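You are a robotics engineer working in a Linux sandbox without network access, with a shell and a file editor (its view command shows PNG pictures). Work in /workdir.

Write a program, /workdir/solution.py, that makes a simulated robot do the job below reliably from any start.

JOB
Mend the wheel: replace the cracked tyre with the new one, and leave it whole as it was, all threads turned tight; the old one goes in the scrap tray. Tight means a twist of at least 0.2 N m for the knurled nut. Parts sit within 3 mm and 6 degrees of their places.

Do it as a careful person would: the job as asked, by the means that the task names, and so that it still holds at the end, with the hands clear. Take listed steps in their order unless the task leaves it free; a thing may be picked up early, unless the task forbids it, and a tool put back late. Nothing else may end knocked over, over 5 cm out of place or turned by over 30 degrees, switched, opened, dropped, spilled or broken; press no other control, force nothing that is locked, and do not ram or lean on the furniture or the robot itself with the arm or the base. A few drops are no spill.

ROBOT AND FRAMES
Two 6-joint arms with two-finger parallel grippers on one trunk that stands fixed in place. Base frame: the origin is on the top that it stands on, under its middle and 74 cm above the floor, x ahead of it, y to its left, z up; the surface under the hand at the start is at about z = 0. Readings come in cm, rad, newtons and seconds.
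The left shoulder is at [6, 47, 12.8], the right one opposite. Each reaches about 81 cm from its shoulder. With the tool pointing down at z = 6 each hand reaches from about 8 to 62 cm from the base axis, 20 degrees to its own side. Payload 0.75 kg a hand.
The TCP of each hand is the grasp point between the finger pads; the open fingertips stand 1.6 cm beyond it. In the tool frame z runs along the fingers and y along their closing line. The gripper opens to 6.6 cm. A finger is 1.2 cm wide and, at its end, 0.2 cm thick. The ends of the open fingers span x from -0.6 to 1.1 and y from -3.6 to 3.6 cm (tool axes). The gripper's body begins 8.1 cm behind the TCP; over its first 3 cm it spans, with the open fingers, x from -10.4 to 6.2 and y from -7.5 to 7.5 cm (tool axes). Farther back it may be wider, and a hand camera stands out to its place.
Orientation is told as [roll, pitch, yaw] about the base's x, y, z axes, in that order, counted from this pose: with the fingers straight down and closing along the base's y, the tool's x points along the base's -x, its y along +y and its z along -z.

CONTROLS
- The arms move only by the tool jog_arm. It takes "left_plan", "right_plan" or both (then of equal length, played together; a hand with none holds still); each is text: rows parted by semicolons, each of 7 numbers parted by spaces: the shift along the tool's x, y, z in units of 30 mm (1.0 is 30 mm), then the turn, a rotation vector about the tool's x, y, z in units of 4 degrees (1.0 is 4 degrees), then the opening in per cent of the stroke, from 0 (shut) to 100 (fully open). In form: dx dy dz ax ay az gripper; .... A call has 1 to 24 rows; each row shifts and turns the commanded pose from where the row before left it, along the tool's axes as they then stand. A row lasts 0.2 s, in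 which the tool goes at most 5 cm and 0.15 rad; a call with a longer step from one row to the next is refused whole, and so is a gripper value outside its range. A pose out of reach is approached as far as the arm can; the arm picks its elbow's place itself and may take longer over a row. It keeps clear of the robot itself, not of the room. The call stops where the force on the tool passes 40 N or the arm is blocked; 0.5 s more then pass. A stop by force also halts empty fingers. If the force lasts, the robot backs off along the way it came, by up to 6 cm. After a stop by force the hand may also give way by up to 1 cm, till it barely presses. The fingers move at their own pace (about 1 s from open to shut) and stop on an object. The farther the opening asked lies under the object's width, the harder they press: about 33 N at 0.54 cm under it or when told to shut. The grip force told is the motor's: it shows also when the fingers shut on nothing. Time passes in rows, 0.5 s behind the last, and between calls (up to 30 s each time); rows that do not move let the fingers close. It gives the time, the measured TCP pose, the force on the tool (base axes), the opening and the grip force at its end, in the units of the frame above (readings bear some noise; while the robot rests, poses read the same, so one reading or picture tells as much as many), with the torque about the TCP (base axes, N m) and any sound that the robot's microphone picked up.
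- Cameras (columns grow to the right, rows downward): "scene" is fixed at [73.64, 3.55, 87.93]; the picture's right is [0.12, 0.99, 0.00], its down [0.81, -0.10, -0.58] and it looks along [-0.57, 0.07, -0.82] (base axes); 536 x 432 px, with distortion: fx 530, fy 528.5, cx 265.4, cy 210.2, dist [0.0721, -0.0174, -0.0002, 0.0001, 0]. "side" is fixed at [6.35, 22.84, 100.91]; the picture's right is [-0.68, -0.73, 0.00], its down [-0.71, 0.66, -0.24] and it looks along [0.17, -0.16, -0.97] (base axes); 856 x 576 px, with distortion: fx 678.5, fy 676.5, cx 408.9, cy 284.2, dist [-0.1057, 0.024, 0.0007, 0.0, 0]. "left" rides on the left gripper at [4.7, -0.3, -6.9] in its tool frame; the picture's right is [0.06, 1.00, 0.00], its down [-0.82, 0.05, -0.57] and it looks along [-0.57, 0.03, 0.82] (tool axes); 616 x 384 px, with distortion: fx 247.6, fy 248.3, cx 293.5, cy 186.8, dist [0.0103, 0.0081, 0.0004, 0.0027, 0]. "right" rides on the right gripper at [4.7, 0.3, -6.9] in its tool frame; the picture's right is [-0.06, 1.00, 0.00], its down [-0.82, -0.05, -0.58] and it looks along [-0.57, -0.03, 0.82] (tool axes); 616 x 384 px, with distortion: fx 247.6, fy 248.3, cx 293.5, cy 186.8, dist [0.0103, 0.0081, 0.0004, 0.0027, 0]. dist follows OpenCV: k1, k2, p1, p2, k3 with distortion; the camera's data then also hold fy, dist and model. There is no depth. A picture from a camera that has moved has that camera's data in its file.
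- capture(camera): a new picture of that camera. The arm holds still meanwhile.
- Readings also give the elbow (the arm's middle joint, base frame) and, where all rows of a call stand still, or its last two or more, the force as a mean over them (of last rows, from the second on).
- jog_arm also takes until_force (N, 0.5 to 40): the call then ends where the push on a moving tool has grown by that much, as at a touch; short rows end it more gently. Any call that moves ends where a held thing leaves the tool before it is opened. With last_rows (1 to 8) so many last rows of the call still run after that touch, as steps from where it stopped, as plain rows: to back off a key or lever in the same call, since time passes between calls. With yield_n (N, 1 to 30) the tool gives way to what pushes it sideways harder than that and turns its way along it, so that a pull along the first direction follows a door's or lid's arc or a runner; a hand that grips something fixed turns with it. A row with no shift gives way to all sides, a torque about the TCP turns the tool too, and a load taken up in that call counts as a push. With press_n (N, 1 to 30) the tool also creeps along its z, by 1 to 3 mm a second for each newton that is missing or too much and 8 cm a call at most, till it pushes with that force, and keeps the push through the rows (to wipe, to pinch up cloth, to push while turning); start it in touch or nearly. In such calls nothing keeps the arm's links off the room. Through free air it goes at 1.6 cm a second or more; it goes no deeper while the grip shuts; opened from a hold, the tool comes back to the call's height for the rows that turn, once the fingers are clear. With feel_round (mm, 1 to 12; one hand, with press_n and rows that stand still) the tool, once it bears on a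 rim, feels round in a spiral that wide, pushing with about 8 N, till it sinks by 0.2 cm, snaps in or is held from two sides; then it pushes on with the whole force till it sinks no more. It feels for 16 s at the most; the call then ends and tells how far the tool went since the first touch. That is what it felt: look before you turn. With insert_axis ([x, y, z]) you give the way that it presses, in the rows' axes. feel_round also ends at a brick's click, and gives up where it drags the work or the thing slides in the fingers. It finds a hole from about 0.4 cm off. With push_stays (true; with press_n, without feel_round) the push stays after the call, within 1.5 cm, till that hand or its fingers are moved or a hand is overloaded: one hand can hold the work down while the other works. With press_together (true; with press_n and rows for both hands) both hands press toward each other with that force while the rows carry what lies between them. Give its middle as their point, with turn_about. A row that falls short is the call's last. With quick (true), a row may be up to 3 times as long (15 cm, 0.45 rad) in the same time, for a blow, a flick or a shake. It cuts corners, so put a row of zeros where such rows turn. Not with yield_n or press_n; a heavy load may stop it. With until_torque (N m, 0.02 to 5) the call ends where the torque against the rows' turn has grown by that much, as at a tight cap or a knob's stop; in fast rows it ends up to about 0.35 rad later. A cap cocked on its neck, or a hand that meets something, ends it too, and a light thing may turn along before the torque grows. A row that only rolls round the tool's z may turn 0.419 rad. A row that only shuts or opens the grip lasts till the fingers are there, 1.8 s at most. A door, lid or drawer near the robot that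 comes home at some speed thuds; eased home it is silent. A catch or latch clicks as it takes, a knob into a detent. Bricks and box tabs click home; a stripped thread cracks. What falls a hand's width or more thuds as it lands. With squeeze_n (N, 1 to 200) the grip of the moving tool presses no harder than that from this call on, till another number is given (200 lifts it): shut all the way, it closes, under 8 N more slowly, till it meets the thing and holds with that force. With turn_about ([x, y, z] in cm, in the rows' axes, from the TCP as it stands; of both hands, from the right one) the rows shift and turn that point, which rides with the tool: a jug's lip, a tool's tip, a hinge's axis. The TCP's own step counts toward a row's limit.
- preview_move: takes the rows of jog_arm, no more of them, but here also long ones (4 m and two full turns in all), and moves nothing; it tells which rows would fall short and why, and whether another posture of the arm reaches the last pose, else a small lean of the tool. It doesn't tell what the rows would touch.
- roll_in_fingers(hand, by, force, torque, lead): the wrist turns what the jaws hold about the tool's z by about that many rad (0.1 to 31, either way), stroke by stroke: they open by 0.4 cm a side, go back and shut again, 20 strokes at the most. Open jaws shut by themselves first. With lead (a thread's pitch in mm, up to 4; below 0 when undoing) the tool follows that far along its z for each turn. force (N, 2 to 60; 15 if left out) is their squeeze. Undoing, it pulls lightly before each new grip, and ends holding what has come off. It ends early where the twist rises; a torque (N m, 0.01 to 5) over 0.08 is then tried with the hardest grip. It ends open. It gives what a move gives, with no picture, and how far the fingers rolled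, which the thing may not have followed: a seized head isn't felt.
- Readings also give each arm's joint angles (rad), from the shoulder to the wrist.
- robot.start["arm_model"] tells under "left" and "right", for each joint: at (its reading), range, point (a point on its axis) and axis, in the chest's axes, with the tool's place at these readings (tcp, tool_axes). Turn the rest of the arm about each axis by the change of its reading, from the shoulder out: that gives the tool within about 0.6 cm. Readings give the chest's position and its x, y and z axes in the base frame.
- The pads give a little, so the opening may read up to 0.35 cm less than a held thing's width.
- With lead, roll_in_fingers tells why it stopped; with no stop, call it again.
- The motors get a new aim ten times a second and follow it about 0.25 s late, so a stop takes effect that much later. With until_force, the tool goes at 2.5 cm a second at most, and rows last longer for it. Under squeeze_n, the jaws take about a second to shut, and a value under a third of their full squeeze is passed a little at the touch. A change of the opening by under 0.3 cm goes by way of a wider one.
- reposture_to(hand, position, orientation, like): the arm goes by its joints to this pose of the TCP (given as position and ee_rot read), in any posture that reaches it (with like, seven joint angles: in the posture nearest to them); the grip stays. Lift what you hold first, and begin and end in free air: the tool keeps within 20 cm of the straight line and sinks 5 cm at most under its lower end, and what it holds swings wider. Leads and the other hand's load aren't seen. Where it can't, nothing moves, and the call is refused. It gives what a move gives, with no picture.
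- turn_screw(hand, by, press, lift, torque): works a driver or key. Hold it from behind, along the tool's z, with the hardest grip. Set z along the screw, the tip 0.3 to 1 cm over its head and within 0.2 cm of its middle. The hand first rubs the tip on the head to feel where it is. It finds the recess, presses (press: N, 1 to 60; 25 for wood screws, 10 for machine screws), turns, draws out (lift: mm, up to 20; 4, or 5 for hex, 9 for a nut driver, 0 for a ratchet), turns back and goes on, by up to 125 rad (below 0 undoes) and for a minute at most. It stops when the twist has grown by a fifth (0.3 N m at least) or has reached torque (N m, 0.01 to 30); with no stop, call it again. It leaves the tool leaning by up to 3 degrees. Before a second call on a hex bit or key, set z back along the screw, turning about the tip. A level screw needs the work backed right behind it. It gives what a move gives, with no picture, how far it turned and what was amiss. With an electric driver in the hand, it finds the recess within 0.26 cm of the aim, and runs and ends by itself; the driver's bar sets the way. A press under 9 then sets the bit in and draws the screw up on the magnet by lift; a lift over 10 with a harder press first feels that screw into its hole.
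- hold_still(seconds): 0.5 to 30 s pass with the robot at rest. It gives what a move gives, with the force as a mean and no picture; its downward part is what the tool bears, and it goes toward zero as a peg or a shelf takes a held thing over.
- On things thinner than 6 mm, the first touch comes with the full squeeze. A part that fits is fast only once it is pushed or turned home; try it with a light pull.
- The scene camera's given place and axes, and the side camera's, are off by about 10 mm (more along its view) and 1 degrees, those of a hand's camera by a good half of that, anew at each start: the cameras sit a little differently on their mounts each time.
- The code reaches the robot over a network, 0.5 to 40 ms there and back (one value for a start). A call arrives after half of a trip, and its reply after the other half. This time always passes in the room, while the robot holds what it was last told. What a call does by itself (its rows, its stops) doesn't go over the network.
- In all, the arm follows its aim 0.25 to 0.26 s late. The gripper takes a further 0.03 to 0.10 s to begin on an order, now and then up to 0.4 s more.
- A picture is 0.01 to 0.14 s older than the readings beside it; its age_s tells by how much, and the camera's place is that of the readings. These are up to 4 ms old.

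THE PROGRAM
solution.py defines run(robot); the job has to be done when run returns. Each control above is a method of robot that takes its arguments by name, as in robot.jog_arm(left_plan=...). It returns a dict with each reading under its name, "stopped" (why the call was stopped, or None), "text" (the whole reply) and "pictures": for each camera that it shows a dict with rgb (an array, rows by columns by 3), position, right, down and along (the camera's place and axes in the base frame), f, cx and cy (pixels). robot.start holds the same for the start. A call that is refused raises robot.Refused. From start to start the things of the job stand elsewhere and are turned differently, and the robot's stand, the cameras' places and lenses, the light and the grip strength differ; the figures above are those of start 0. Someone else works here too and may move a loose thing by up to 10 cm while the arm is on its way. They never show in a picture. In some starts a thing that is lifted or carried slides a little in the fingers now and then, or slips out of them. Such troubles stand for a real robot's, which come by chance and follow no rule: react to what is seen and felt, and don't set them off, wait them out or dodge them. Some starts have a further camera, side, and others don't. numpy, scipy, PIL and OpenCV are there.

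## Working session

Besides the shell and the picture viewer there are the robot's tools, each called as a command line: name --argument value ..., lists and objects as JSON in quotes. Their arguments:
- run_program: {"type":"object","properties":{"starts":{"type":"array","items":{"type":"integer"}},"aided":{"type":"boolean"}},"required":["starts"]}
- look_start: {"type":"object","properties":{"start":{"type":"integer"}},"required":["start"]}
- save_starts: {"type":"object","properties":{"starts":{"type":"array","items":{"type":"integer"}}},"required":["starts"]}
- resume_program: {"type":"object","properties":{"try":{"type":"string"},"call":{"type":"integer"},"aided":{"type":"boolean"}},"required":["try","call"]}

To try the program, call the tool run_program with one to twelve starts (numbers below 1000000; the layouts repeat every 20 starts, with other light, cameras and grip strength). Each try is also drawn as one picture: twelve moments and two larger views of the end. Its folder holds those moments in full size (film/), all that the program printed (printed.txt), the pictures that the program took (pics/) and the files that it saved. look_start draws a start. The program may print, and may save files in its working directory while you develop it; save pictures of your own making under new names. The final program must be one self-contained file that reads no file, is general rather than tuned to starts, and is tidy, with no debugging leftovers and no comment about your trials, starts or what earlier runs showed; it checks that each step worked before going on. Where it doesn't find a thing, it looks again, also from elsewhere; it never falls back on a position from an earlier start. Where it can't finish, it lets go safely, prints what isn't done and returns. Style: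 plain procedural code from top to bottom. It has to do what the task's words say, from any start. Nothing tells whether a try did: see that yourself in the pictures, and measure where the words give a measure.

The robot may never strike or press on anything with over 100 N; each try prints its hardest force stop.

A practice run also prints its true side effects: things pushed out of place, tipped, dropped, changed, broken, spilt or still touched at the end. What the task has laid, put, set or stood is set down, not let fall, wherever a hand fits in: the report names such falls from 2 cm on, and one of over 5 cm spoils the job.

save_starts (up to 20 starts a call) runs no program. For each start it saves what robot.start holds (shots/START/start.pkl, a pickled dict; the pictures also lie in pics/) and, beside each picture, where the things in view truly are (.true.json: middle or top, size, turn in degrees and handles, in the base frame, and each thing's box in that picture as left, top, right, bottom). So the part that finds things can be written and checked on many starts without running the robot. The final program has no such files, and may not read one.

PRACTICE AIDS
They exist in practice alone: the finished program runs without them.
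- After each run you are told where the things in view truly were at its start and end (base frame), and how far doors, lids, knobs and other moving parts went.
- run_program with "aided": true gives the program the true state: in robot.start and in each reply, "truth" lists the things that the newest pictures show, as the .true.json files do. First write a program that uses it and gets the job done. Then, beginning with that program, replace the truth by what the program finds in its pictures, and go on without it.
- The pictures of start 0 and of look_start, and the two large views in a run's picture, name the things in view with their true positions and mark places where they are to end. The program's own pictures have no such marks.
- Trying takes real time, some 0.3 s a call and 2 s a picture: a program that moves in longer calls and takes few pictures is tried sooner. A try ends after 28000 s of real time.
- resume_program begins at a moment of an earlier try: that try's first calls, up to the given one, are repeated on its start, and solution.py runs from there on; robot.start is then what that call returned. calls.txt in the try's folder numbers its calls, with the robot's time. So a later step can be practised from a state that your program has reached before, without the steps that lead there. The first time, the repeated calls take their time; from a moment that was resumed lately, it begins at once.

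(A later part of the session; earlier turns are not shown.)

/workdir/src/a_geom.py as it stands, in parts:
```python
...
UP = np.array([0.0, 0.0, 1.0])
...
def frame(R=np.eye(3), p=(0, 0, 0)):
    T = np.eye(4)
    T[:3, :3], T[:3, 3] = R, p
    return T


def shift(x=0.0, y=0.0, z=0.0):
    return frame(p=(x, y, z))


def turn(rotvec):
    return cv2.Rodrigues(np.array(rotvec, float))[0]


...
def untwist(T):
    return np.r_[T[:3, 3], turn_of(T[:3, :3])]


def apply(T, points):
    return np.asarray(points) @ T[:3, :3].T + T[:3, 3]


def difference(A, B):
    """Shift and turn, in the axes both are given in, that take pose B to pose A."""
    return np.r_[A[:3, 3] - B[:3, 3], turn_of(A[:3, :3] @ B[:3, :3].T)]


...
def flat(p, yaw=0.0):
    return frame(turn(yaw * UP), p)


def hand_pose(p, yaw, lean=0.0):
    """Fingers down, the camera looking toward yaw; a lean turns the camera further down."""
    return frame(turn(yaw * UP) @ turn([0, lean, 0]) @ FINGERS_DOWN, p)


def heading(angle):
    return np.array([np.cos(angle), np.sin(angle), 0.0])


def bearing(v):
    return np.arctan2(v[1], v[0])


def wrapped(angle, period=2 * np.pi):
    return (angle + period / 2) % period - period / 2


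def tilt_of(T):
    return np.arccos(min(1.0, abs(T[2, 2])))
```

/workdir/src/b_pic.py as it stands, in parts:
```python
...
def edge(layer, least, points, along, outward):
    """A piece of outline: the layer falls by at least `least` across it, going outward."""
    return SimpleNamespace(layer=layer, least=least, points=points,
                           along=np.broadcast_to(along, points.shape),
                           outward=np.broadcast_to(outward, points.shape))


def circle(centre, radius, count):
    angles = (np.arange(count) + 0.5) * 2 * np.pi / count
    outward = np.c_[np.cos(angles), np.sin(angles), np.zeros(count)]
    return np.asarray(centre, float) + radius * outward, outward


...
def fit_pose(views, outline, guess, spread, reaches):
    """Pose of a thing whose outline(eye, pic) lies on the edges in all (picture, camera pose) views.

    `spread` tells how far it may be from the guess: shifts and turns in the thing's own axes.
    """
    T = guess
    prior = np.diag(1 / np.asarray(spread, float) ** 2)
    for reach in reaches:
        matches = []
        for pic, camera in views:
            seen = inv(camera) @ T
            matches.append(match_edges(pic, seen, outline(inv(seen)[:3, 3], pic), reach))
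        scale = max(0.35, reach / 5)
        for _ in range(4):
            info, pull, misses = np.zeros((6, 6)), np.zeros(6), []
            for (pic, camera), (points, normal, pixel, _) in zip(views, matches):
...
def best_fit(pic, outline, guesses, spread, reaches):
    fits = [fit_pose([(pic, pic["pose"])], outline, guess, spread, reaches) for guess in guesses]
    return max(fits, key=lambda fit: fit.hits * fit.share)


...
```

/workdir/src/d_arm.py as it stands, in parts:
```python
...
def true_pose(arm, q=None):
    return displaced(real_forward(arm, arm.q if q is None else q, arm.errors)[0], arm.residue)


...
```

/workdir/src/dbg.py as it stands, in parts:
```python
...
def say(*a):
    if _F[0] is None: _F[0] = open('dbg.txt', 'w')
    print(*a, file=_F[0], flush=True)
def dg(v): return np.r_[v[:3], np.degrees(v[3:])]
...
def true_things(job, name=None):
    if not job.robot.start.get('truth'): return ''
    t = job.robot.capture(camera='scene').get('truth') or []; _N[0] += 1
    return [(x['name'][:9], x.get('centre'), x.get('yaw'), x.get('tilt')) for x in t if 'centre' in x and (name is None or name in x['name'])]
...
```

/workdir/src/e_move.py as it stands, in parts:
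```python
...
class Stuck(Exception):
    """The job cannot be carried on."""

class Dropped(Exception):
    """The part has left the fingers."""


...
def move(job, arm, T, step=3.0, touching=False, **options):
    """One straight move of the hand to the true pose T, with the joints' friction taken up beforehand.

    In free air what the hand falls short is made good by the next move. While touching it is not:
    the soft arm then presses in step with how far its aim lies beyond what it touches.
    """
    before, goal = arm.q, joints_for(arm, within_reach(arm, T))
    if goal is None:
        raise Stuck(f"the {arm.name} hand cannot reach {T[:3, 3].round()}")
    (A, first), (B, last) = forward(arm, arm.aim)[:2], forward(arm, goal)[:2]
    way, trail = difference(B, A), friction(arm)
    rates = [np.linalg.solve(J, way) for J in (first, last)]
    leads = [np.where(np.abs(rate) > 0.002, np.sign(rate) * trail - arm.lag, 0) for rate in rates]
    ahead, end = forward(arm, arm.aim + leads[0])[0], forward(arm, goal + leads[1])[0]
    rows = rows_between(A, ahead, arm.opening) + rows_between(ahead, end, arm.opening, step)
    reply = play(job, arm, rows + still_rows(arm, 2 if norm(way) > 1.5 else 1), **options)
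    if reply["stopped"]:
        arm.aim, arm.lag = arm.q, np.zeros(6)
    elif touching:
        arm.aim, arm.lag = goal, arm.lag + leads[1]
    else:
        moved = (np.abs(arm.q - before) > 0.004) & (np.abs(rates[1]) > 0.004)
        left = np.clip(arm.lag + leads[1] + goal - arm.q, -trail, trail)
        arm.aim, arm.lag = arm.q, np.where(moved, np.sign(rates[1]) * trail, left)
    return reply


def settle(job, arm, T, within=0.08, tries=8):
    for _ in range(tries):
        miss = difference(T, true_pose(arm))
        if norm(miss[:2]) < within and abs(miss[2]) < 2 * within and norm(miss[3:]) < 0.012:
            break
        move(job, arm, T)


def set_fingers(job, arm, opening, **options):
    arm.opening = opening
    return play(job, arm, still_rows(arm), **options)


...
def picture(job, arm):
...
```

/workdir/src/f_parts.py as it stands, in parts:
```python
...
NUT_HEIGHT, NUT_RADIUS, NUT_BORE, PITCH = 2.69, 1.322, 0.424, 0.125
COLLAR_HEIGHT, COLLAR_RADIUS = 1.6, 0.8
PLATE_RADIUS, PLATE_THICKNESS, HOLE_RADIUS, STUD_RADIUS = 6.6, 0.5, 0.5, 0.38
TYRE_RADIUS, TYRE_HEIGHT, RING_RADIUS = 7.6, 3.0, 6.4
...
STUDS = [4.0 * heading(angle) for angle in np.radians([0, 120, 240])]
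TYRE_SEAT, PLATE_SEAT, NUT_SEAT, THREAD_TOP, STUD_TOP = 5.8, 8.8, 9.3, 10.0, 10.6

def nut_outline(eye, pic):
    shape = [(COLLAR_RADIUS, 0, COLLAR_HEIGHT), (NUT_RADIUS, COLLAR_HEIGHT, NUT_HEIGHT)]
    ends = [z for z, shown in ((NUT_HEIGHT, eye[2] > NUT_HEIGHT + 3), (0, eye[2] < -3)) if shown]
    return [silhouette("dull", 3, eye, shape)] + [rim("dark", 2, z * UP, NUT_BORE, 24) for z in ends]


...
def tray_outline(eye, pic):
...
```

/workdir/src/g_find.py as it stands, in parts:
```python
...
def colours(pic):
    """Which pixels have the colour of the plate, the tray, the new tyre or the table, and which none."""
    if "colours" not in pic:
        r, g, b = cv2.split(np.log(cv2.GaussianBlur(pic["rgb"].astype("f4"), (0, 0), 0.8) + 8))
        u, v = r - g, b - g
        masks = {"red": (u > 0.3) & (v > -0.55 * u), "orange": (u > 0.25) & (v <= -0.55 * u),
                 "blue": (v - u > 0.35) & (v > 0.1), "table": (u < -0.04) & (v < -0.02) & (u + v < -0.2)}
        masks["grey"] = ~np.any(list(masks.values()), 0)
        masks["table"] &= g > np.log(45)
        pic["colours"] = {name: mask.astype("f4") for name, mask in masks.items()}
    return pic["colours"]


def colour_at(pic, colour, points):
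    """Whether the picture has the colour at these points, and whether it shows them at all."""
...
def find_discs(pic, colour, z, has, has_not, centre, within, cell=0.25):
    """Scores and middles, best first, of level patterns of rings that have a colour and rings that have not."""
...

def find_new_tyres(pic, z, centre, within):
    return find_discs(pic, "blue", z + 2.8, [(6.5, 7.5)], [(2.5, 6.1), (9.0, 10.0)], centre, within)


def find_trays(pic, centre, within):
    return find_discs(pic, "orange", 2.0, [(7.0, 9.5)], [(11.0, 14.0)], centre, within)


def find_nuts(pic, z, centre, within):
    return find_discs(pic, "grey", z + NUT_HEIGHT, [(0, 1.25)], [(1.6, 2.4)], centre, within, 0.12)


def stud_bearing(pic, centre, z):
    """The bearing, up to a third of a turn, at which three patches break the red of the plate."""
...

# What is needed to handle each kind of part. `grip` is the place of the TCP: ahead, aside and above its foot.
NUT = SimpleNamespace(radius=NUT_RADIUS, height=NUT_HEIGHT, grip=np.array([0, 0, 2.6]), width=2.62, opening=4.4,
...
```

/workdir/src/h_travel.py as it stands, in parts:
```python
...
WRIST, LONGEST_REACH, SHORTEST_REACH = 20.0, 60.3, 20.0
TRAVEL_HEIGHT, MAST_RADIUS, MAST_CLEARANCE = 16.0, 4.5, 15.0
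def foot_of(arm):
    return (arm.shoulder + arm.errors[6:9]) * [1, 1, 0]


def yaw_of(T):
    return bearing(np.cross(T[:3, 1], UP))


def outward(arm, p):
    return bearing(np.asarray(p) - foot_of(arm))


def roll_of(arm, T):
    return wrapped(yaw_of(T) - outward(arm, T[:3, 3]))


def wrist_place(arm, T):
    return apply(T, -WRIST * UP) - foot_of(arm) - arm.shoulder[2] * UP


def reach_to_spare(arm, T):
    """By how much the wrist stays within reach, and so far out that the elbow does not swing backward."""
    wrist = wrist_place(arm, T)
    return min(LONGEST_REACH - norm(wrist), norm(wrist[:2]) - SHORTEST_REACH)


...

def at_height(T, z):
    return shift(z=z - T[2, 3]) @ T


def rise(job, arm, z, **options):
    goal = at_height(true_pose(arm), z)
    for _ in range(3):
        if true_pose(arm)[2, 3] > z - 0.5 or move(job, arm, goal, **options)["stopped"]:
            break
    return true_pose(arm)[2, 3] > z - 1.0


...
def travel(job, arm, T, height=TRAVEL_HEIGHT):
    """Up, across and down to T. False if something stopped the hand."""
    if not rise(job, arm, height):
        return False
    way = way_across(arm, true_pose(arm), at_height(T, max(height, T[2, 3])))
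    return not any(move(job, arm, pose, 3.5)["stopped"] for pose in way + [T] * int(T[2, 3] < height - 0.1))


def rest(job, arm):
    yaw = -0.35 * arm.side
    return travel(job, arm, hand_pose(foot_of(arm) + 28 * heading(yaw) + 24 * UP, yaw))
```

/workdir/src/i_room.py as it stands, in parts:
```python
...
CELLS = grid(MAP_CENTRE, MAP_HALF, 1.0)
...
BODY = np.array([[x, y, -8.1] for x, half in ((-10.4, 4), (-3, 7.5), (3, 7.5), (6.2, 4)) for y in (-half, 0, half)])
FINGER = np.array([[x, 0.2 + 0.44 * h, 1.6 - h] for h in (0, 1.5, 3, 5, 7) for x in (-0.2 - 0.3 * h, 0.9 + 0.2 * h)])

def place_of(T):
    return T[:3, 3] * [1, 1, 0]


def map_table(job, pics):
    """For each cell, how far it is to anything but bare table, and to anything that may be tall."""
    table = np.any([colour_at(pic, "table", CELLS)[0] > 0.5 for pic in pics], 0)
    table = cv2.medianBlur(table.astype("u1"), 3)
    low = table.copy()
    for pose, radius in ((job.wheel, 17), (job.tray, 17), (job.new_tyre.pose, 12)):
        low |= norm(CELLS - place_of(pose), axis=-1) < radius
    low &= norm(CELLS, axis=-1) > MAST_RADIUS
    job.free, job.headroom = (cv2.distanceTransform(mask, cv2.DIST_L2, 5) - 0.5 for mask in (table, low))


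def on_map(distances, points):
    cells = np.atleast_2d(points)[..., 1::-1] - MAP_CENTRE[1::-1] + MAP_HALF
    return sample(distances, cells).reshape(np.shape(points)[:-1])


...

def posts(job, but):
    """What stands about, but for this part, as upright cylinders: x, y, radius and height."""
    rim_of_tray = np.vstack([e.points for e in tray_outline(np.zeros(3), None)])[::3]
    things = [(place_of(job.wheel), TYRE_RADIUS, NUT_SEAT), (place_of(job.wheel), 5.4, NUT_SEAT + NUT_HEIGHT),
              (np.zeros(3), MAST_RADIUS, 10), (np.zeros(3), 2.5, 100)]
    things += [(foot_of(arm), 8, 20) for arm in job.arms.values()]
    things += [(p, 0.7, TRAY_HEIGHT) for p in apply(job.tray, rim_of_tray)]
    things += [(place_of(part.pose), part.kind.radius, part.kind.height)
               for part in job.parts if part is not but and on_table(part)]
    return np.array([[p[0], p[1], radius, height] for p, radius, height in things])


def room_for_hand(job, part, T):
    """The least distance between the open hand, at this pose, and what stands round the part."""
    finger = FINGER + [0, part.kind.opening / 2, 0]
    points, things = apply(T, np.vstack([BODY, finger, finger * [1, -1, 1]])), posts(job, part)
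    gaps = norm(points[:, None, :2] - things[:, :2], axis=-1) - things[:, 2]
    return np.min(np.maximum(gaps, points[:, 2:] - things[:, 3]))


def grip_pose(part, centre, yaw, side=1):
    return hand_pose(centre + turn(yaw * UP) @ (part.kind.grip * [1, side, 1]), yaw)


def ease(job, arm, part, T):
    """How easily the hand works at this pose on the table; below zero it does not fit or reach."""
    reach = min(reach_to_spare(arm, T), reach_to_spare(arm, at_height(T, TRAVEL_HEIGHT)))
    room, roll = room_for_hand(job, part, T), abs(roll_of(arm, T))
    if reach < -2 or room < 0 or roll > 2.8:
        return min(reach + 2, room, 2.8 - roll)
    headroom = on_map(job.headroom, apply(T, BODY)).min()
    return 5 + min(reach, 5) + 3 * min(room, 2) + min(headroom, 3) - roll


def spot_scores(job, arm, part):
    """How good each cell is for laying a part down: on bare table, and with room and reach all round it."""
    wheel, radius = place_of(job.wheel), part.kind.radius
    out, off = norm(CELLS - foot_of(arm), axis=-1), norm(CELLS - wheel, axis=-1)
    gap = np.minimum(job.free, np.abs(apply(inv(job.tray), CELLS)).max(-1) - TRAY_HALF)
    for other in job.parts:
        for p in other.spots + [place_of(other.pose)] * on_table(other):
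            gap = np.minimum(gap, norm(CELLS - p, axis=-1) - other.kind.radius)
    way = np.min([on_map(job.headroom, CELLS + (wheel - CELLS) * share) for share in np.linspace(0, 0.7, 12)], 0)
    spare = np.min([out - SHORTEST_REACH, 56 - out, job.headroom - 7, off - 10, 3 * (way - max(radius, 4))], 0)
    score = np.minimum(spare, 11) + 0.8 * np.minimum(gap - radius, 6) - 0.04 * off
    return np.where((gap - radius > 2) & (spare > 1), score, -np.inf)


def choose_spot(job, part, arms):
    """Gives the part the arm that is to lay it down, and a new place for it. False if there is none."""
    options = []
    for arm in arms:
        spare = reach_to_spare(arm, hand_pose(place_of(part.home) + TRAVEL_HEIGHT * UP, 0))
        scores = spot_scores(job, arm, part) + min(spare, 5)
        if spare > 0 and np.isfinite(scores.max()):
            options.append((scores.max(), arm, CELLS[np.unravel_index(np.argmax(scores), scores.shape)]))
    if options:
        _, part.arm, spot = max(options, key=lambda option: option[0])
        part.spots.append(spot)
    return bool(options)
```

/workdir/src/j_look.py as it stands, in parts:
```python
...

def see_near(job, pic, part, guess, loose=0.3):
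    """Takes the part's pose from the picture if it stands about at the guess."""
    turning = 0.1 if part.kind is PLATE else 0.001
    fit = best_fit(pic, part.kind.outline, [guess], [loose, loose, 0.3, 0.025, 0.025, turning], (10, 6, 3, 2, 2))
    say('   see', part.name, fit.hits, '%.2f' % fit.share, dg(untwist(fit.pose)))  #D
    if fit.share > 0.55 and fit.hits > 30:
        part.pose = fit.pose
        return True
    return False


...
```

```bash
cd /workdir && cp -r src src_028 && python3 - <<'EOF'
def sub(path, old, new):
    s=open(path).read(); assert s.count(old)==1, (path, old, s.count(old)); open(path,'w').write(s.replace(old,new))
sub('src/a_geom.py', '''def tilt_of(T):
    return np.arccos(min(1.0, abs(T[2, 2])))
''', '''def aligning(a, b):
    """The least turn that takes direction a to direction b."""
    return Rotation.align_vectors([b], [a])[0].as_matrix()


def tilt_of(T):
    return np.arccos(np.clip(T[2, 2], -1, 1))


def yaw_of(T):
    return bearing(np.cross(T[:3, 1], UP))


def place_of(T):
    return T[:3, 3] * [1, 1, 0]


def at_height(T, z):
    return shift(z=z - T[2, 3]) @ T


def alike(A, B, distance, angle):
    miss = difference(A, B)
    return bool(norm(miss[:3]) < distance and norm(miss[3:]) < angle)
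''')
sub('src/h_travel.py', '''def yaw_of(T):
    return bearing(np.cross(T[:3, 1], UP))


''', '')
sub('src/h_travel.py', '''def at_height(T, z):
    return shift(z=z - T[2, 3]) @ T


''', '''def bend_to_spare(arm, T):
    """Above zero while the wrist is bent down from the forearm, and not as far as its stop."""
    wrist = wrist_place(arm, T)
    pitch = np.arccos(min(norm(wrist) / LONGEST_REACH, 1)) - np.arcsin(wrist[2] / norm(wrist))
    along, _, across = (turn(bearing(wrist) * UP) @ turn([0, pitch, 0])).T @ T[:3, 2]
    return min(along + 0.5, -across - 0.2)


''')
sub('src/b_pic.py', '''    `spread` tells how far it may be from the guess: shifts and turns in the thing's own axes.
    """
    T = guess
    prior = np.diag(1 / np.asarray(spread, float) ** 2)
''', '''    `spread` tells how far it may be shifted and turned from the guess.
    """
    T, axes = guess, np.kron(np.eye(2), guess[:3, :3])
    prior = axes.T @ np.diag(1 / np.asarray(spread, float) ** 2) @ axes
''')
sub('src/e_move.py', '''class Dropped(Exception):
    """The part has left the fingers."""
''', '''class Astray(Exception):
    """The part has come to lie somewhere else than it should, and has to be taken again."""
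''')
sub('src/e_move.py', '''        arm.aim, arm.lag = arm.q, np.where(moved, np.sign(rates[1]) * trail, left)
    return reply
''', '''        arm.aim, arm.lag = arm.q, np.where(moved, np.sign(rates[1]) * trail, left)
    if any(part.held is not None and part.arm is arm and arm.gap < part.kind.width - 0.6 for part in job.parts):
        raise Astray
    return reply
''')
sub('src/f_parts.py', '''COLLAR_HEIGHT, COLLAR_RADIUS = 1.6, 0.8
''', '''COLLAR_HEIGHT, COLLAR_RADIUS, KNURL_MIDDLE = 1.6, 0.8, 2.15
''')
sub('src/f_parts.py', '''def nut_outline(eye, pic):''', '''def foot_height(tilt):
    """How far the middle of a tilted nut's foot is above its lowest point."""
    corners = ((COLLAR_RADIUS, 0), (NUT_RADIUS, COLLAR_HEIGHT), (NUT_RADIUS, NUT_HEIGHT))
    return max(radius * abs(np.sin(tilt)) - z * np.cos(tilt) for radius, z in corners)


def nut_outline(eye, pic):''')
s=open('src/g_find.py').read()
a=s.index('def find_new_tyres'); b=s.index('def find_trays')
s=s[:b]+'''def find_old_tyres(pic, z, centre, within):
    return find_discs(pic, "rubber", z + 2.8, [(6.6, 7.5)], [(5.8, 6.3), (9.0, 10.0)], centre, within)


'''+s[b:]
s=s.replace('''z + NUT_HEIGHT, [(0, 1.25)], [(1.6, 2.4)], centre, within, 0.12)''','''z + KNURL_MIDDLE, [(0, 1.2)], [(1.9, 2.7)], centre, within, 0.12)''')
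s=s.replace('''        masks["table"] &= g > np.log(45)
''','''        masks["rubber"] = masks["grey"] & (g < np.median(g[masks["table"]]))
        masks["table"] &= g > np.log(45)
''')
a=s.index('# What is needed to handle')
s=s[:a]+'''def columns(tops, radius):
    return np.c_[np.reshape(tops, (-1, 3)), np.full(np.size(tops) // 3, radius)]


# What is needed to find and handle each kind of part. `skin` are points on it that have its colour, `body` is
# its bulk as the tops and radii of columns, and `grip` is the place of the TCP: ahead, aside and above its foot.
NUT = SimpleNamespace(
    radius=NUT_RADIUS, outline=nut_outline, find=find_nuts, colour="grey", skin=circle(KNURL_MIDDLE * UP, 0.8, 8)[0],
    body=columns(NUT_HEIGHT * UP, NUT_RADIUS), grip=np.array([0, 0, 2.6]), width=2.62, opening=4.4)
PLATE = SimpleNamespace(
    radius=PLATE_RADIUS, outline=plate_outline, find=find_plates, colour="red", skin=circle(0.5 * UP, 5.7, 24)[0],
    body=np.array([[0, 0, PLATE_THICKNESS, PLATE_RADIUS], [0, 0, 2.1, 1.0]]), grip=np.array([0, 0, 2.3]),
    width=1.92, opening=4.0)
NEW_TYRE = SimpleNamespace(
    radius=TYRE_RADIUS, outline=new_tyre_outline, find=find_new_tyres, colour="blue", skin=circle(2.8 * UP, 7, 24)[0],
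    body=columns(circle(TYRE_HEIGHT * UP, 6.75, 36)[0], 0.9), grip=np.array([0.37, 6.6, 2.0]), width=1.88, opening=3.8)
OLD_TYRE = SimpleNamespace(**{**vars(NEW_TYRE), "outline": old_tyre_outline, "find": find_old_tyres, "colour": "grey"})
'''
open('src/g_find.py','w').write(s)

s=open('src/i_room.py').read()
s=s.replace('''def place_of(T):
    return T[:3, 3] * [1, 1, 0]


''','')
s=s.replace('''

def map_table''','''# The bulk of what stands fixed, like that of the parts.
STAND = np.vstack([[0, 0, 1, 9], [0, 0, TYRE_SEAT, 7], columns([[8, 0, 5], [10, 0, 5]], 1.3),
                   columns([stud * share + PLATE_SEAT * UP for stud in STUDS for share in (0.3, 0.6, 1, 1.3)], 0.8),
                   columns(STUDS + STUD_TOP * UP, STUD_RADIUS)])
TRAY_RIM = columns(np.vstack([e.points for e in tray_outline(np.zeros(3), None)])[::3], 0.7)
MAST, ARM_FOOT = np.array([[0, 0, 10, MAST_RADIUS], [0, 0, 100, 2.5]]), np.array([[0, 0, 20, 8]])


def map_table''',1)
a=s.index('def posts'); b=s.index('def spot_scores')
s=s[:a]+'''def room_for_hand(job, part, T):
    """The least distance between the open hand, at this pose, and what stands round the part."""
    things = [(job.wheel, STAND), (job.tray, TRAY_RIM), (np.eye(4), MAST)]
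    things += [(flat(foot_of(arm)), ARM_FOOT) for arm in job.arms.values()]
    things += [(other.pose, other.kind.body) for other in job.parts if other is not part]
    tops = np.vstack([apply(pose, body[:, :3]) + body[:, 3:] * np.sin(tilt_of(pose)) * UP for pose, body in things])
    radii = np.concatenate([body[:, 3] for _, body in things])
    finger = FINGER + [0, part.kind.opening / 2, 0]
    points = apply(T, np.vstack([BODY, finger, finger * [1, -1, 1]]))
    gaps = np.maximum(norm(points[:, None, :2] - tops[:, :2], axis=-1) - radii, points[:, 2:] - tops[:, 2])
    return min(gaps.min(), apply(T, BODY)[:, 2].min() - 1.5)


def grip_pose(part, centre, yaw, side=1):
    return hand_pose(centre + turn(yaw * UP) @ (part.kind.grip * [1, side, 1]), yaw)


def ease(job, arm, part, T):
    """How easily the hand works at this pose; below zero it does not fit or reach."""
    poses = T, at_height(T, TRAVEL_HEIGHT)
    reach, bend = (min(spare(arm, pose) for pose in poses) for spare in (reach_to_spare, bend_to_spare))
    roll = abs(roll_of(arm, T)) + 0.7 * (np.pi - tilt_of(T))
    if min(reach + 2, bend, 2.8 - roll) < 0:
        return min(reach + 2, bend, 2.8 - roll)
    room = room_for_hand(job, part, T)
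    if room < -0.2:
        return room
    return 5 + min(reach, 5) + 3 * min(room, 2) + min(on_map(job.headroom, apply(T, BODY)).min(), 3) - roll


'''+s[b:]
s=s.replace('- 0.04 * off','- 0.07 * off').replace('if spare > 0 and np.isfinite','if spare > -2 and np.isfinite')
s=s.replace('''            gap = np.minimum(gap, norm(CELLS - p, axis=-1) - other.kind.radius)
''','''            gap = np.minimum(gap, norm(CELLS - p, axis=-1) - other.kind.radius)
''')
open('src/i_room.py','w').write(s)

s=open('src/j_look.py').read()
a=s.index('def see_near')
s=s[:a]+'''def fit_part(pic, part, guesses, spread, reaches=(10, 6, 3, 2, 2)):
    """The best fit of the part's outline; it counts for nothing if little of it shows, or in the wrong colour."""
    fit = best_fit(pic, part.kind.outline, guesses, spread, reaches)
    coloured, shown = colour_at(pic, part.kind.colour, apply(fit.pose, part.kind.skin))
    if fit.hits < 28 or coloured.sum() < 0.6 * shown.sum():
        fit.share = 0
    return fit


def see_near(pic, part, guess):
    """Takes the part's pose from the picture if it lies about at the guess."""
    tilting = 0.025 if part.kind is NUT or tilt_of(guess) < 0.06 else 0.07
    fit = fit_part(pic, part, [guess], [0.3, 0.3, 0.3, tilting, tilting, 0.1])
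    say('   see', part.name, fit.hits, '%.2f' % fit.share, fit.pose[:3, 3], 'tilt %.1f' % np.degrees(tilt_of(fit.pose)))  #D
    if fit.share > 0.55:
        part.pose = fit.pose
    return fit.share > 0.55


def fit_nut(pic, nut, p):
    """Fits a nut that shows over the point p of a level surface: on its foot, its head or its side."""
    eye, guesses = pic["pose"][:3, 3], []
    ray = p + KNURL_MIDDLE * UP - eye
    sides = [(tilt, yaw) for tilt in (1.26, np.pi / 2) for yaw in np.arange(10) * np.pi / 5]
    for tilt, yaw in [(0, 0), (np.pi, 0)] + sides:
        pose = flat(p + foot_height(tilt) * UP, yaw) @ frame(turn([0, tilt, 0]))
        middle = apply(pose, 1.9 * UP)
        guesses.append(shift(*eye + ray * (middle - eye)[2] / ray[2] - middle) @ pose)
    return fit_part(pic, nut, guesses, [0.4, 0.4, 0.2, 0.025, 0.025, 0.3], (8, 5, 3, 2, 2))


def fit_disc(pic, part, p):
    """Fits the plate or a tyre that shows about at p: flat on the table, or else at any height and tilt."""
    yaw = bearing(part.pose[:3, 0])
    if part.kind is PLATE:
        yaw += wrapped(stud_bearing(pic, p * [1, 1, 0], p[2] + PLATE_THICKNESS) - yaw, 2 * np.pi / 3)
    fit = fit_part(pic, part, [flat(p, yaw)], [0.3, 0.3, 0.3, 0.025, 0.025, 0.1])
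    if p[2] == 0 and fit.share > 0.7:
        return fit
    tilts = [np.zeros(3)] + [0.35 * heading(angle) for angle in np.arange(6) * np.pi / 3]
    guesses = [frame(turn(tilt) @ turn(yaw * UP), p) for tilt in tilts]
    return fit_part(pic, part, guesses, [1.5, 1.5, 1.5, 0.2, 0.2, 0.2], (25, 15, 10, 6, 3, 2, 2))


def see_loose(job, pic, part, centre, within):
    """Looks for the part, however it lies on the table or on the wheel, within this distance of a place."""
    twins = [apply(other.pose, other.kind.skin).mean(0) for other in job.parts
             if other is not part and other.kind is part.kind]
    best = None
    for level in (0, NUT_SEAT) if part.kind is NUT else (0, 3, 6, 9):
        for _, p in part.kind.find(pic, level, centre, within)[:6 if part.kind is NUT else 2]:
            if on_map(job.headroom, p) < 0 or level > 0 and part.kind is NUT and norm(p - place_of(job.wheel)) > 7:
                continue
            fit = (fit_nut if part.kind is NUT else fit_disc)(pic, part, p + level * UP)
            middle = apply(fit.pose, part.kind.skin).mean(0)
            say('     cand', level, '%.2f' % _, p, fit.hits, '%.2f' % fit.share, fit.pose[:3, 3], 'tilt %.1f' % np.degrees(tilt_of(fit.pose)))  #D
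            if fit.share > (best.share if best else 0.6) and all(norm(middle - twin) > 2 for twin in twins):
                best = fit
        if best and best.share > 0.75:
            break
    if best:
        part.pose = best.pose
        say('   found', part.name, best.hits, '%.2f' % best.share, best.pose[:3, 3], 'tilt %.1f' % np.degrees(tilt_of(best.pose)))  #D
    return best is not None


def see_held(job, part):
    """Measures how the part lies in the fingers. False if it is not there."""
    arm = part.arm
    if abs(arm.gap - part.kind.width) > 0.5:
        say('   gap', arm.gap, true_things(job))  #D
        return False
    pic = picture(job, arm)
    pic["pose"] = arm.mount
    slides = [shift(z=0.6) @ frame(turn([0, angle, 0])) @ shift(z=z - 0.6)
              for z in (0, 0.4, 0.8, -0.4) for angle in (0, 0.15, -0.15, 0.35, -0.35)]
    for guesses in ([part.held], [slide @ part.held for slide in slides]):
        fit = best_fit(pic, part.kind.outline, guesses, [0.4, 0.4, 0.4, 0.12, 0.12, 0.1], (10, 6, 3, 2, 2))
        say('   held', part.name, fit.hits, '%.2f' % fit.share, dg(difference(fit.pose, part.held)), 'tilt %.1f' % (180 - np.degrees(tilt_of(fit.pose))))  #D
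        if fit.share > 0.6:
            break
    if fit.share > 0.45 and fit.hits > 20:
        part.held = fit.pose
    return True


def see_tray(job, arm):
    """Takes the tray's pose from a picture if that shows enough of its edges."""
    pic = picture(job, arm)
    grey = cv2.erode(colours(pic)["grey"].astype("u1"), np.ones((5, 5)))
    pic["hidden"] |= cv2.dilate(grey, np.ones((11, 11)))
    places = [place_of(job.tray)] + [p for _, p in find_trays(pic, place_of(job.tray), 14)[:1]]
    guesses = [flat(p, bearing(job.tray[:3, 0]) + angle) for p in places for angle in (0, 0.3, -0.3)]
    fit = best_fit(pic, tray_outline, guesses, [2, 2, 0.2, 0.01, 0.01, 0.3], (30, 20, 10, 5, 3, 2))
    say('   tray', fit.hits, '%.2f' % fit.share, dg(untwist(fit.pose)), np.sqrt(np.diag(inv(fit.info[:2, :2] + 1e-6 * np.eye(2)))))  #D
    if fit.share < 0.5 or np.linalg.eigvalsh(fit.info[:2, :2])[0] < 100:
        return False
    job.tray = flat(place_of(fit.pose), bearing(fit.pose[:3, 0]))
    return True


def viewpoints(job, arm, place):
    """Poses of the hand from which its camera looks at a place on the table and all round it."""
    poses = []
    for back, roll in ((3, 0), (3, 1.3), (3, -1.3), (12, 0), (-6, 0), (10, 1.3), (10, -1.3), (3, 2.5), (3, -2.5)):
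        yaw = outward(arm, place) + roll
        T = hand_pose(place - back * heading(yaw) + 20 * UP, yaw)
        if reach_to_spare(arm, T) > -3 and norm(place_of(T) - foot_of(arm)) > SHORTEST_REACH \\
                and abs(roll_of(arm, T)) < 2.8 and norm(place_of(T)) > MAST_CLEARANCE \\
                and on_map(job.headroom, T[:3, 3]) > 3:
            poses.append(T)
    return poses


def sweep(job, first, place):
    """Takes the hands to one viewpoint after another: round this place, then all over the table."""
    stops = [(first, place, 9), (next(arm for arm in job.arms.values() if arm is not first), place, 3)]
    others = [(arm, foot_of(arm) + out * heading(angle * arm.side), 2) for arm in job.arms.values()
              for out in (28, 48) for angle in (0.2, -0.3, -0.8, -1.3, -1.7)]
    for arm, place, count in stops + sorted(others, key=lambda stop: norm(stop[1] - place) + 30 * (stop[0] is not first)):
        for T in viewpoints(job, arm, place)[:count]:
            rise(job, use(job, arm), TRAVEL_HEIGHT)
            arm.opening = 6.6
            travel(job, arm, T)
            yield arm, place


def search(job, part):
    """Finds a part that is not where it was thought to be."""
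    say('   SEARCH', part.name, true_things(job))  #D
    for arm, place in sweep(job, part.arm, place_of(part.pose)):
        if see_loose(job, picture(job, arm), part, place, 30):
            part.fitted = part.kind is not NUT and seated(part, part.pose, part.home)
            return
    raise Stuck(f"the {part.name} is nowhere to be seen")


def seated(part, pose, goal):
    miss = pose[:3, 3] - goal[:3, 3]
    return bool(norm(miss[:2]) < 1 and abs(miss[2]) < 0.55 and tilt_of(pose) * part.kind.radius < 0.55)


def find_tray(job):
    if not any(see_tray(job, arm) for arm, _ in sweep(job, job.old_tyre.arm, place_of(job.tray))):
        raise Stuck("the tray is not to be seen")
'''
open('src/j_look.py','w').write(s)
sub('src/h_travel.py', '''    return travel(job, arm, hand_pose(foot_of(arm) + 28 * heading(yaw) + 24 * UP, yaw))
''', '''    return travel(job, arm, hand_pose(foot_of(arm) + 28 * heading(yaw) + 24 * UP, yaw))


def use(job, arm):
    """Sends the other arm out of the way."""
    if job.working not in (None, arm):
        rest(job, job.working)
    job.working = arm
    return arm
''')
EOF
cat > src/k_handle.py <<'EOF'


# ---------------------------------------------------------------- taking and setting down

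def close_on(job, part):
    """Shuts the fingers on the part. False, with the fingers open again, if it is not between them."""
    arm = part.arm
    held = inv(true_pose(arm)) @ part.pose
    set_fingers(job, arm, 0, squeeze_n=200)
    part.held = held
    if not see_held(job, part):
        let_go(job, part)
    return part.held is not None


def let_go(job, part, opening=None):
    arm = part.arm
    part.pose, part.held = held_pose(part), None
    set_fingers(job, arm, opening or part.kind.opening)
    arm.aim = arm.q


def held_pose(part):
    return true_pose(part.arm) @ part.held


def height_of(part):
    return held_pose(part)[2, 3]


def keep_hold(job, part):
    if not see_held(job, part):
        raise Astray


def keep_straight(job, part):
    """Sets the part down, to be taken anew, if it lies askew in the fingers."""
    if tilt_of(part.held) < np.pi - 0.25:
        say('   NOTE askew', part.name, 180 - np.degrees(tilt_of(part.held)))  #D
        park(job, part)
        raise Astray


def grips(part):
    """Poses of the hand that take the part as it lies, each with how much speaks against it."""
    tilt, options = tilt_of(part.pose), []
    turns = np.radians(np.arange(0, 360, 15))
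    if tilt < 1:
        lying = frame(aligning(UP, part.pose[:3, 2]), part.pose[:3, 3])
        for angle in turns:
            yaw = bearing(part.pose[:3, 0]) + part.grip_yaw + angle
            for side in (1, -1) if part.kind.grip[1] else (1,):
                against = 2 * abs(wrapped(angle)) * (part.kind is PLATE) + 4 * (side != part.grip_side)
                options.append((lying @ grip_pose(part, np.zeros(3), yaw, side), against))
    if part.kind is NUT:
        floor = part.pose[2, 3] - foot_height(tilt)
        for yaw in bearing(part.pose[:3, 2]) + (turns[::12] if np.sin(tilt) > 0.5 else turns[::2]):
            for lean in np.radians([0, 20, 35, -20, -35, -45]):
                T = hand_pose(apply(part.pose, KNURL_MIDDLE * UP), yaw, lean) @ shift(-0.3, 0, -0.9)
                T = shift(z=max(0, floor + 0.3 - apply(T, FINGER)[:, 2].min())) @ T
                options.append((T, 3 + 25 * np.arccos(np.clip(-T[:3, 2] @ part.pose[:3, 2], -1, 1))))
    return options


def choose_grip(job, part, failed):
    """The best pose in which to take the part. If need be, it gives the part to the other arm."""
    options = [(ease(job, arm, part, T), against + 30 * (arm is not part.arm), arm, T)
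               for T, against in grips(part) for arm in job.arms.values()]
    options = [(easy - against - 6 * sum(alike(T, other, 2, 0.3) for other in failed), arm, T)
               for easy, against, arm, T in options if easy >= 0]
    if not options:
        raise Stuck(f"the {part.name} lies where no hand can take it")
    _, part.arm, T = max(options, key=lambda option: option[0])
    say('   grip', part.arm.name, T[:3, 3], 'yaw %.0f lean %.0f' % (np.degrees(yaw_of(T)), 180 - np.degrees(tilt_of(T))), '%.1f' % _)  #D
    return T


def try_to_take(job, part, failed):
    """One go at taking a loose part, looking at it again at each stage."""
    planned = choose_grip(job, part, failed)
    arm = use(job, part.arm)
    rise(job, arm, TRAVEL_HEIGHT)
    arm.opening = part.kind.opening
    travel(job, arm, hand_pose(place_of(planned) + max(TRAVEL_HEIGHT, planned[2, 3] + 8) * UP, yaw_of(planned)))
    if not see_loose(job, picture(job, arm), part, place_of(part.pose), 12):
        return search(job, part)
    hand = choose_grip(job, part, failed)
    if part.arm is not arm:
        return False
    grip = inv(part.pose) @ hand
    travel(job, arm, hand @ shift(z=-4))
    if not see_near(picture(job, arm), part, part.pose):
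        return False
    failed.append(hand)
    settle(job, arm, part.pose @ grip @ shift(z=-3.5), 0.3, 3)
    move(job, arm, part.pose @ grip, 0.5, until_force=10)
    if not see_near(picture(job, arm), part, part.pose) or not alike(part.pose @ grip, true_pose(arm), 0.9, 0.2):
        return False
    settle(job, arm, part.pose @ grip, 0.1, 4)
    return close_on(job, part)


def held_at(part, p, yaw, tilt=0.0):
    """The pose of the held part at p, upright or tilted, when the hand is turned to this yaw."""
    swing = np.arctan2(part.held[0, 2], -part.held[2, 2])
    tilt = -np.copysign(tilt, swing)
    R = hand_pose(p, yaw, swing + tilt)[:3, :3] @ part.held[:3, :3]
    axis = np.cos(tilt) * UP + np.sin(tilt) * heading(yaw)
    return frame(aligning(R[:, 2], axis) @ R, p + foot_height(tilt) * UP)


def easiest(job, part, p):
    """The pose at p in which the held part is best set down: upright, if the hand can lean that far."""
    for tilt in np.radians([0, 14, 72, 90, 105, 180] if part.kind is NUT else [0]):
        poses = [held_at(part, p, yaw, tilt) for yaw in np.radians(np.arange(0, 360, 15))]
        eases = [ease(job, part.arm, part, pose @ inv(part.held)) for pose in poses]
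        if max(eases) >= 0:
            return poses[np.argmax(eases)]
    return None


def carry(job, part, goal):
    """Brings the held part to this pose."""
    for _ in range(3):
        arrived = travel(job, part.arm, goal @ inv(part.held))
        keep_hold(job, part)
        if arrived:
            return
    raise Stuck(f"something is in the way of the {part.name}")


def bear_down(job, part, goal, press):
    """Lowers the held part by short steps till it presses that hard. Tells how far over the goal it rests."""
    arm = part.arm
    for z in np.arange(height_of(part) - 0.3, goal[2, 3] - 0.9, -0.3):
        move(job, arm, at_height(goal, z) @ inv(part.held), touching=True)
        if arm.force[2] > press:
            break
    over = height_of(part) - goal[2, 3]
    move(job, arm, shift(z=-0.1) @ true_pose(arm), touching=True)
    return over


def slip_on(job, part, goal, edge, attempt, press):
    """Lowers the held part past an edge into its place and lets go. False if it lands on the edge."""
    arm = part.arm
    goal = shift(*0.06 * np.sqrt(max(attempt - 2, 0)) * heading(2.4 * attempt)) @ goal
    settle(job, arm, at_height(goal, edge + 0.6) @ inv(part.held), 0.06, 6)
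    above = true_pose(arm)[2, 3]
    over = bear_down(job, part, goal, press)
    say('   OVER %.2f' % over, part.name, attempt)  #D
    keep_hold(job, part)
    if over < 0.35 and seated(part, held_pose(part), goal):
        let_go(job, part)
        return True
    rise(job, arm, above + 1)
    keep_straight(job, part)
    return False


def park(job, part):
    """Sets the held part down on its spot on the table."""
    arm = part.arm
    for _ in range(4):
        goal = easiest(job, part, part.spots[-1]) if part.spots else None
        if goal is not None:
            carry(job, part, shift(z=4) @ goal)
            goal = held_at(part, part.spots[-1], yaw_of(true_pose(arm)), tilt_of(goal))
            move(job, arm, shift(z=1) @ goal @ inv(part.held))
            if bear_down(job, part, goal, 6) < 0.7:
                let_go(job, part)
                move(job, arm, true_pose(arm) @ shift(z=-4.5))
                if not see_loose(job, picture(job, arm), part, place_of(part.pose), 5):
                    search(job, part)
                return
        if not choose_spot(job, part, [arm]):
            break
    raise Stuck(f"there is no place for the {part.name}")
EOF
```

```text
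(no output)
```

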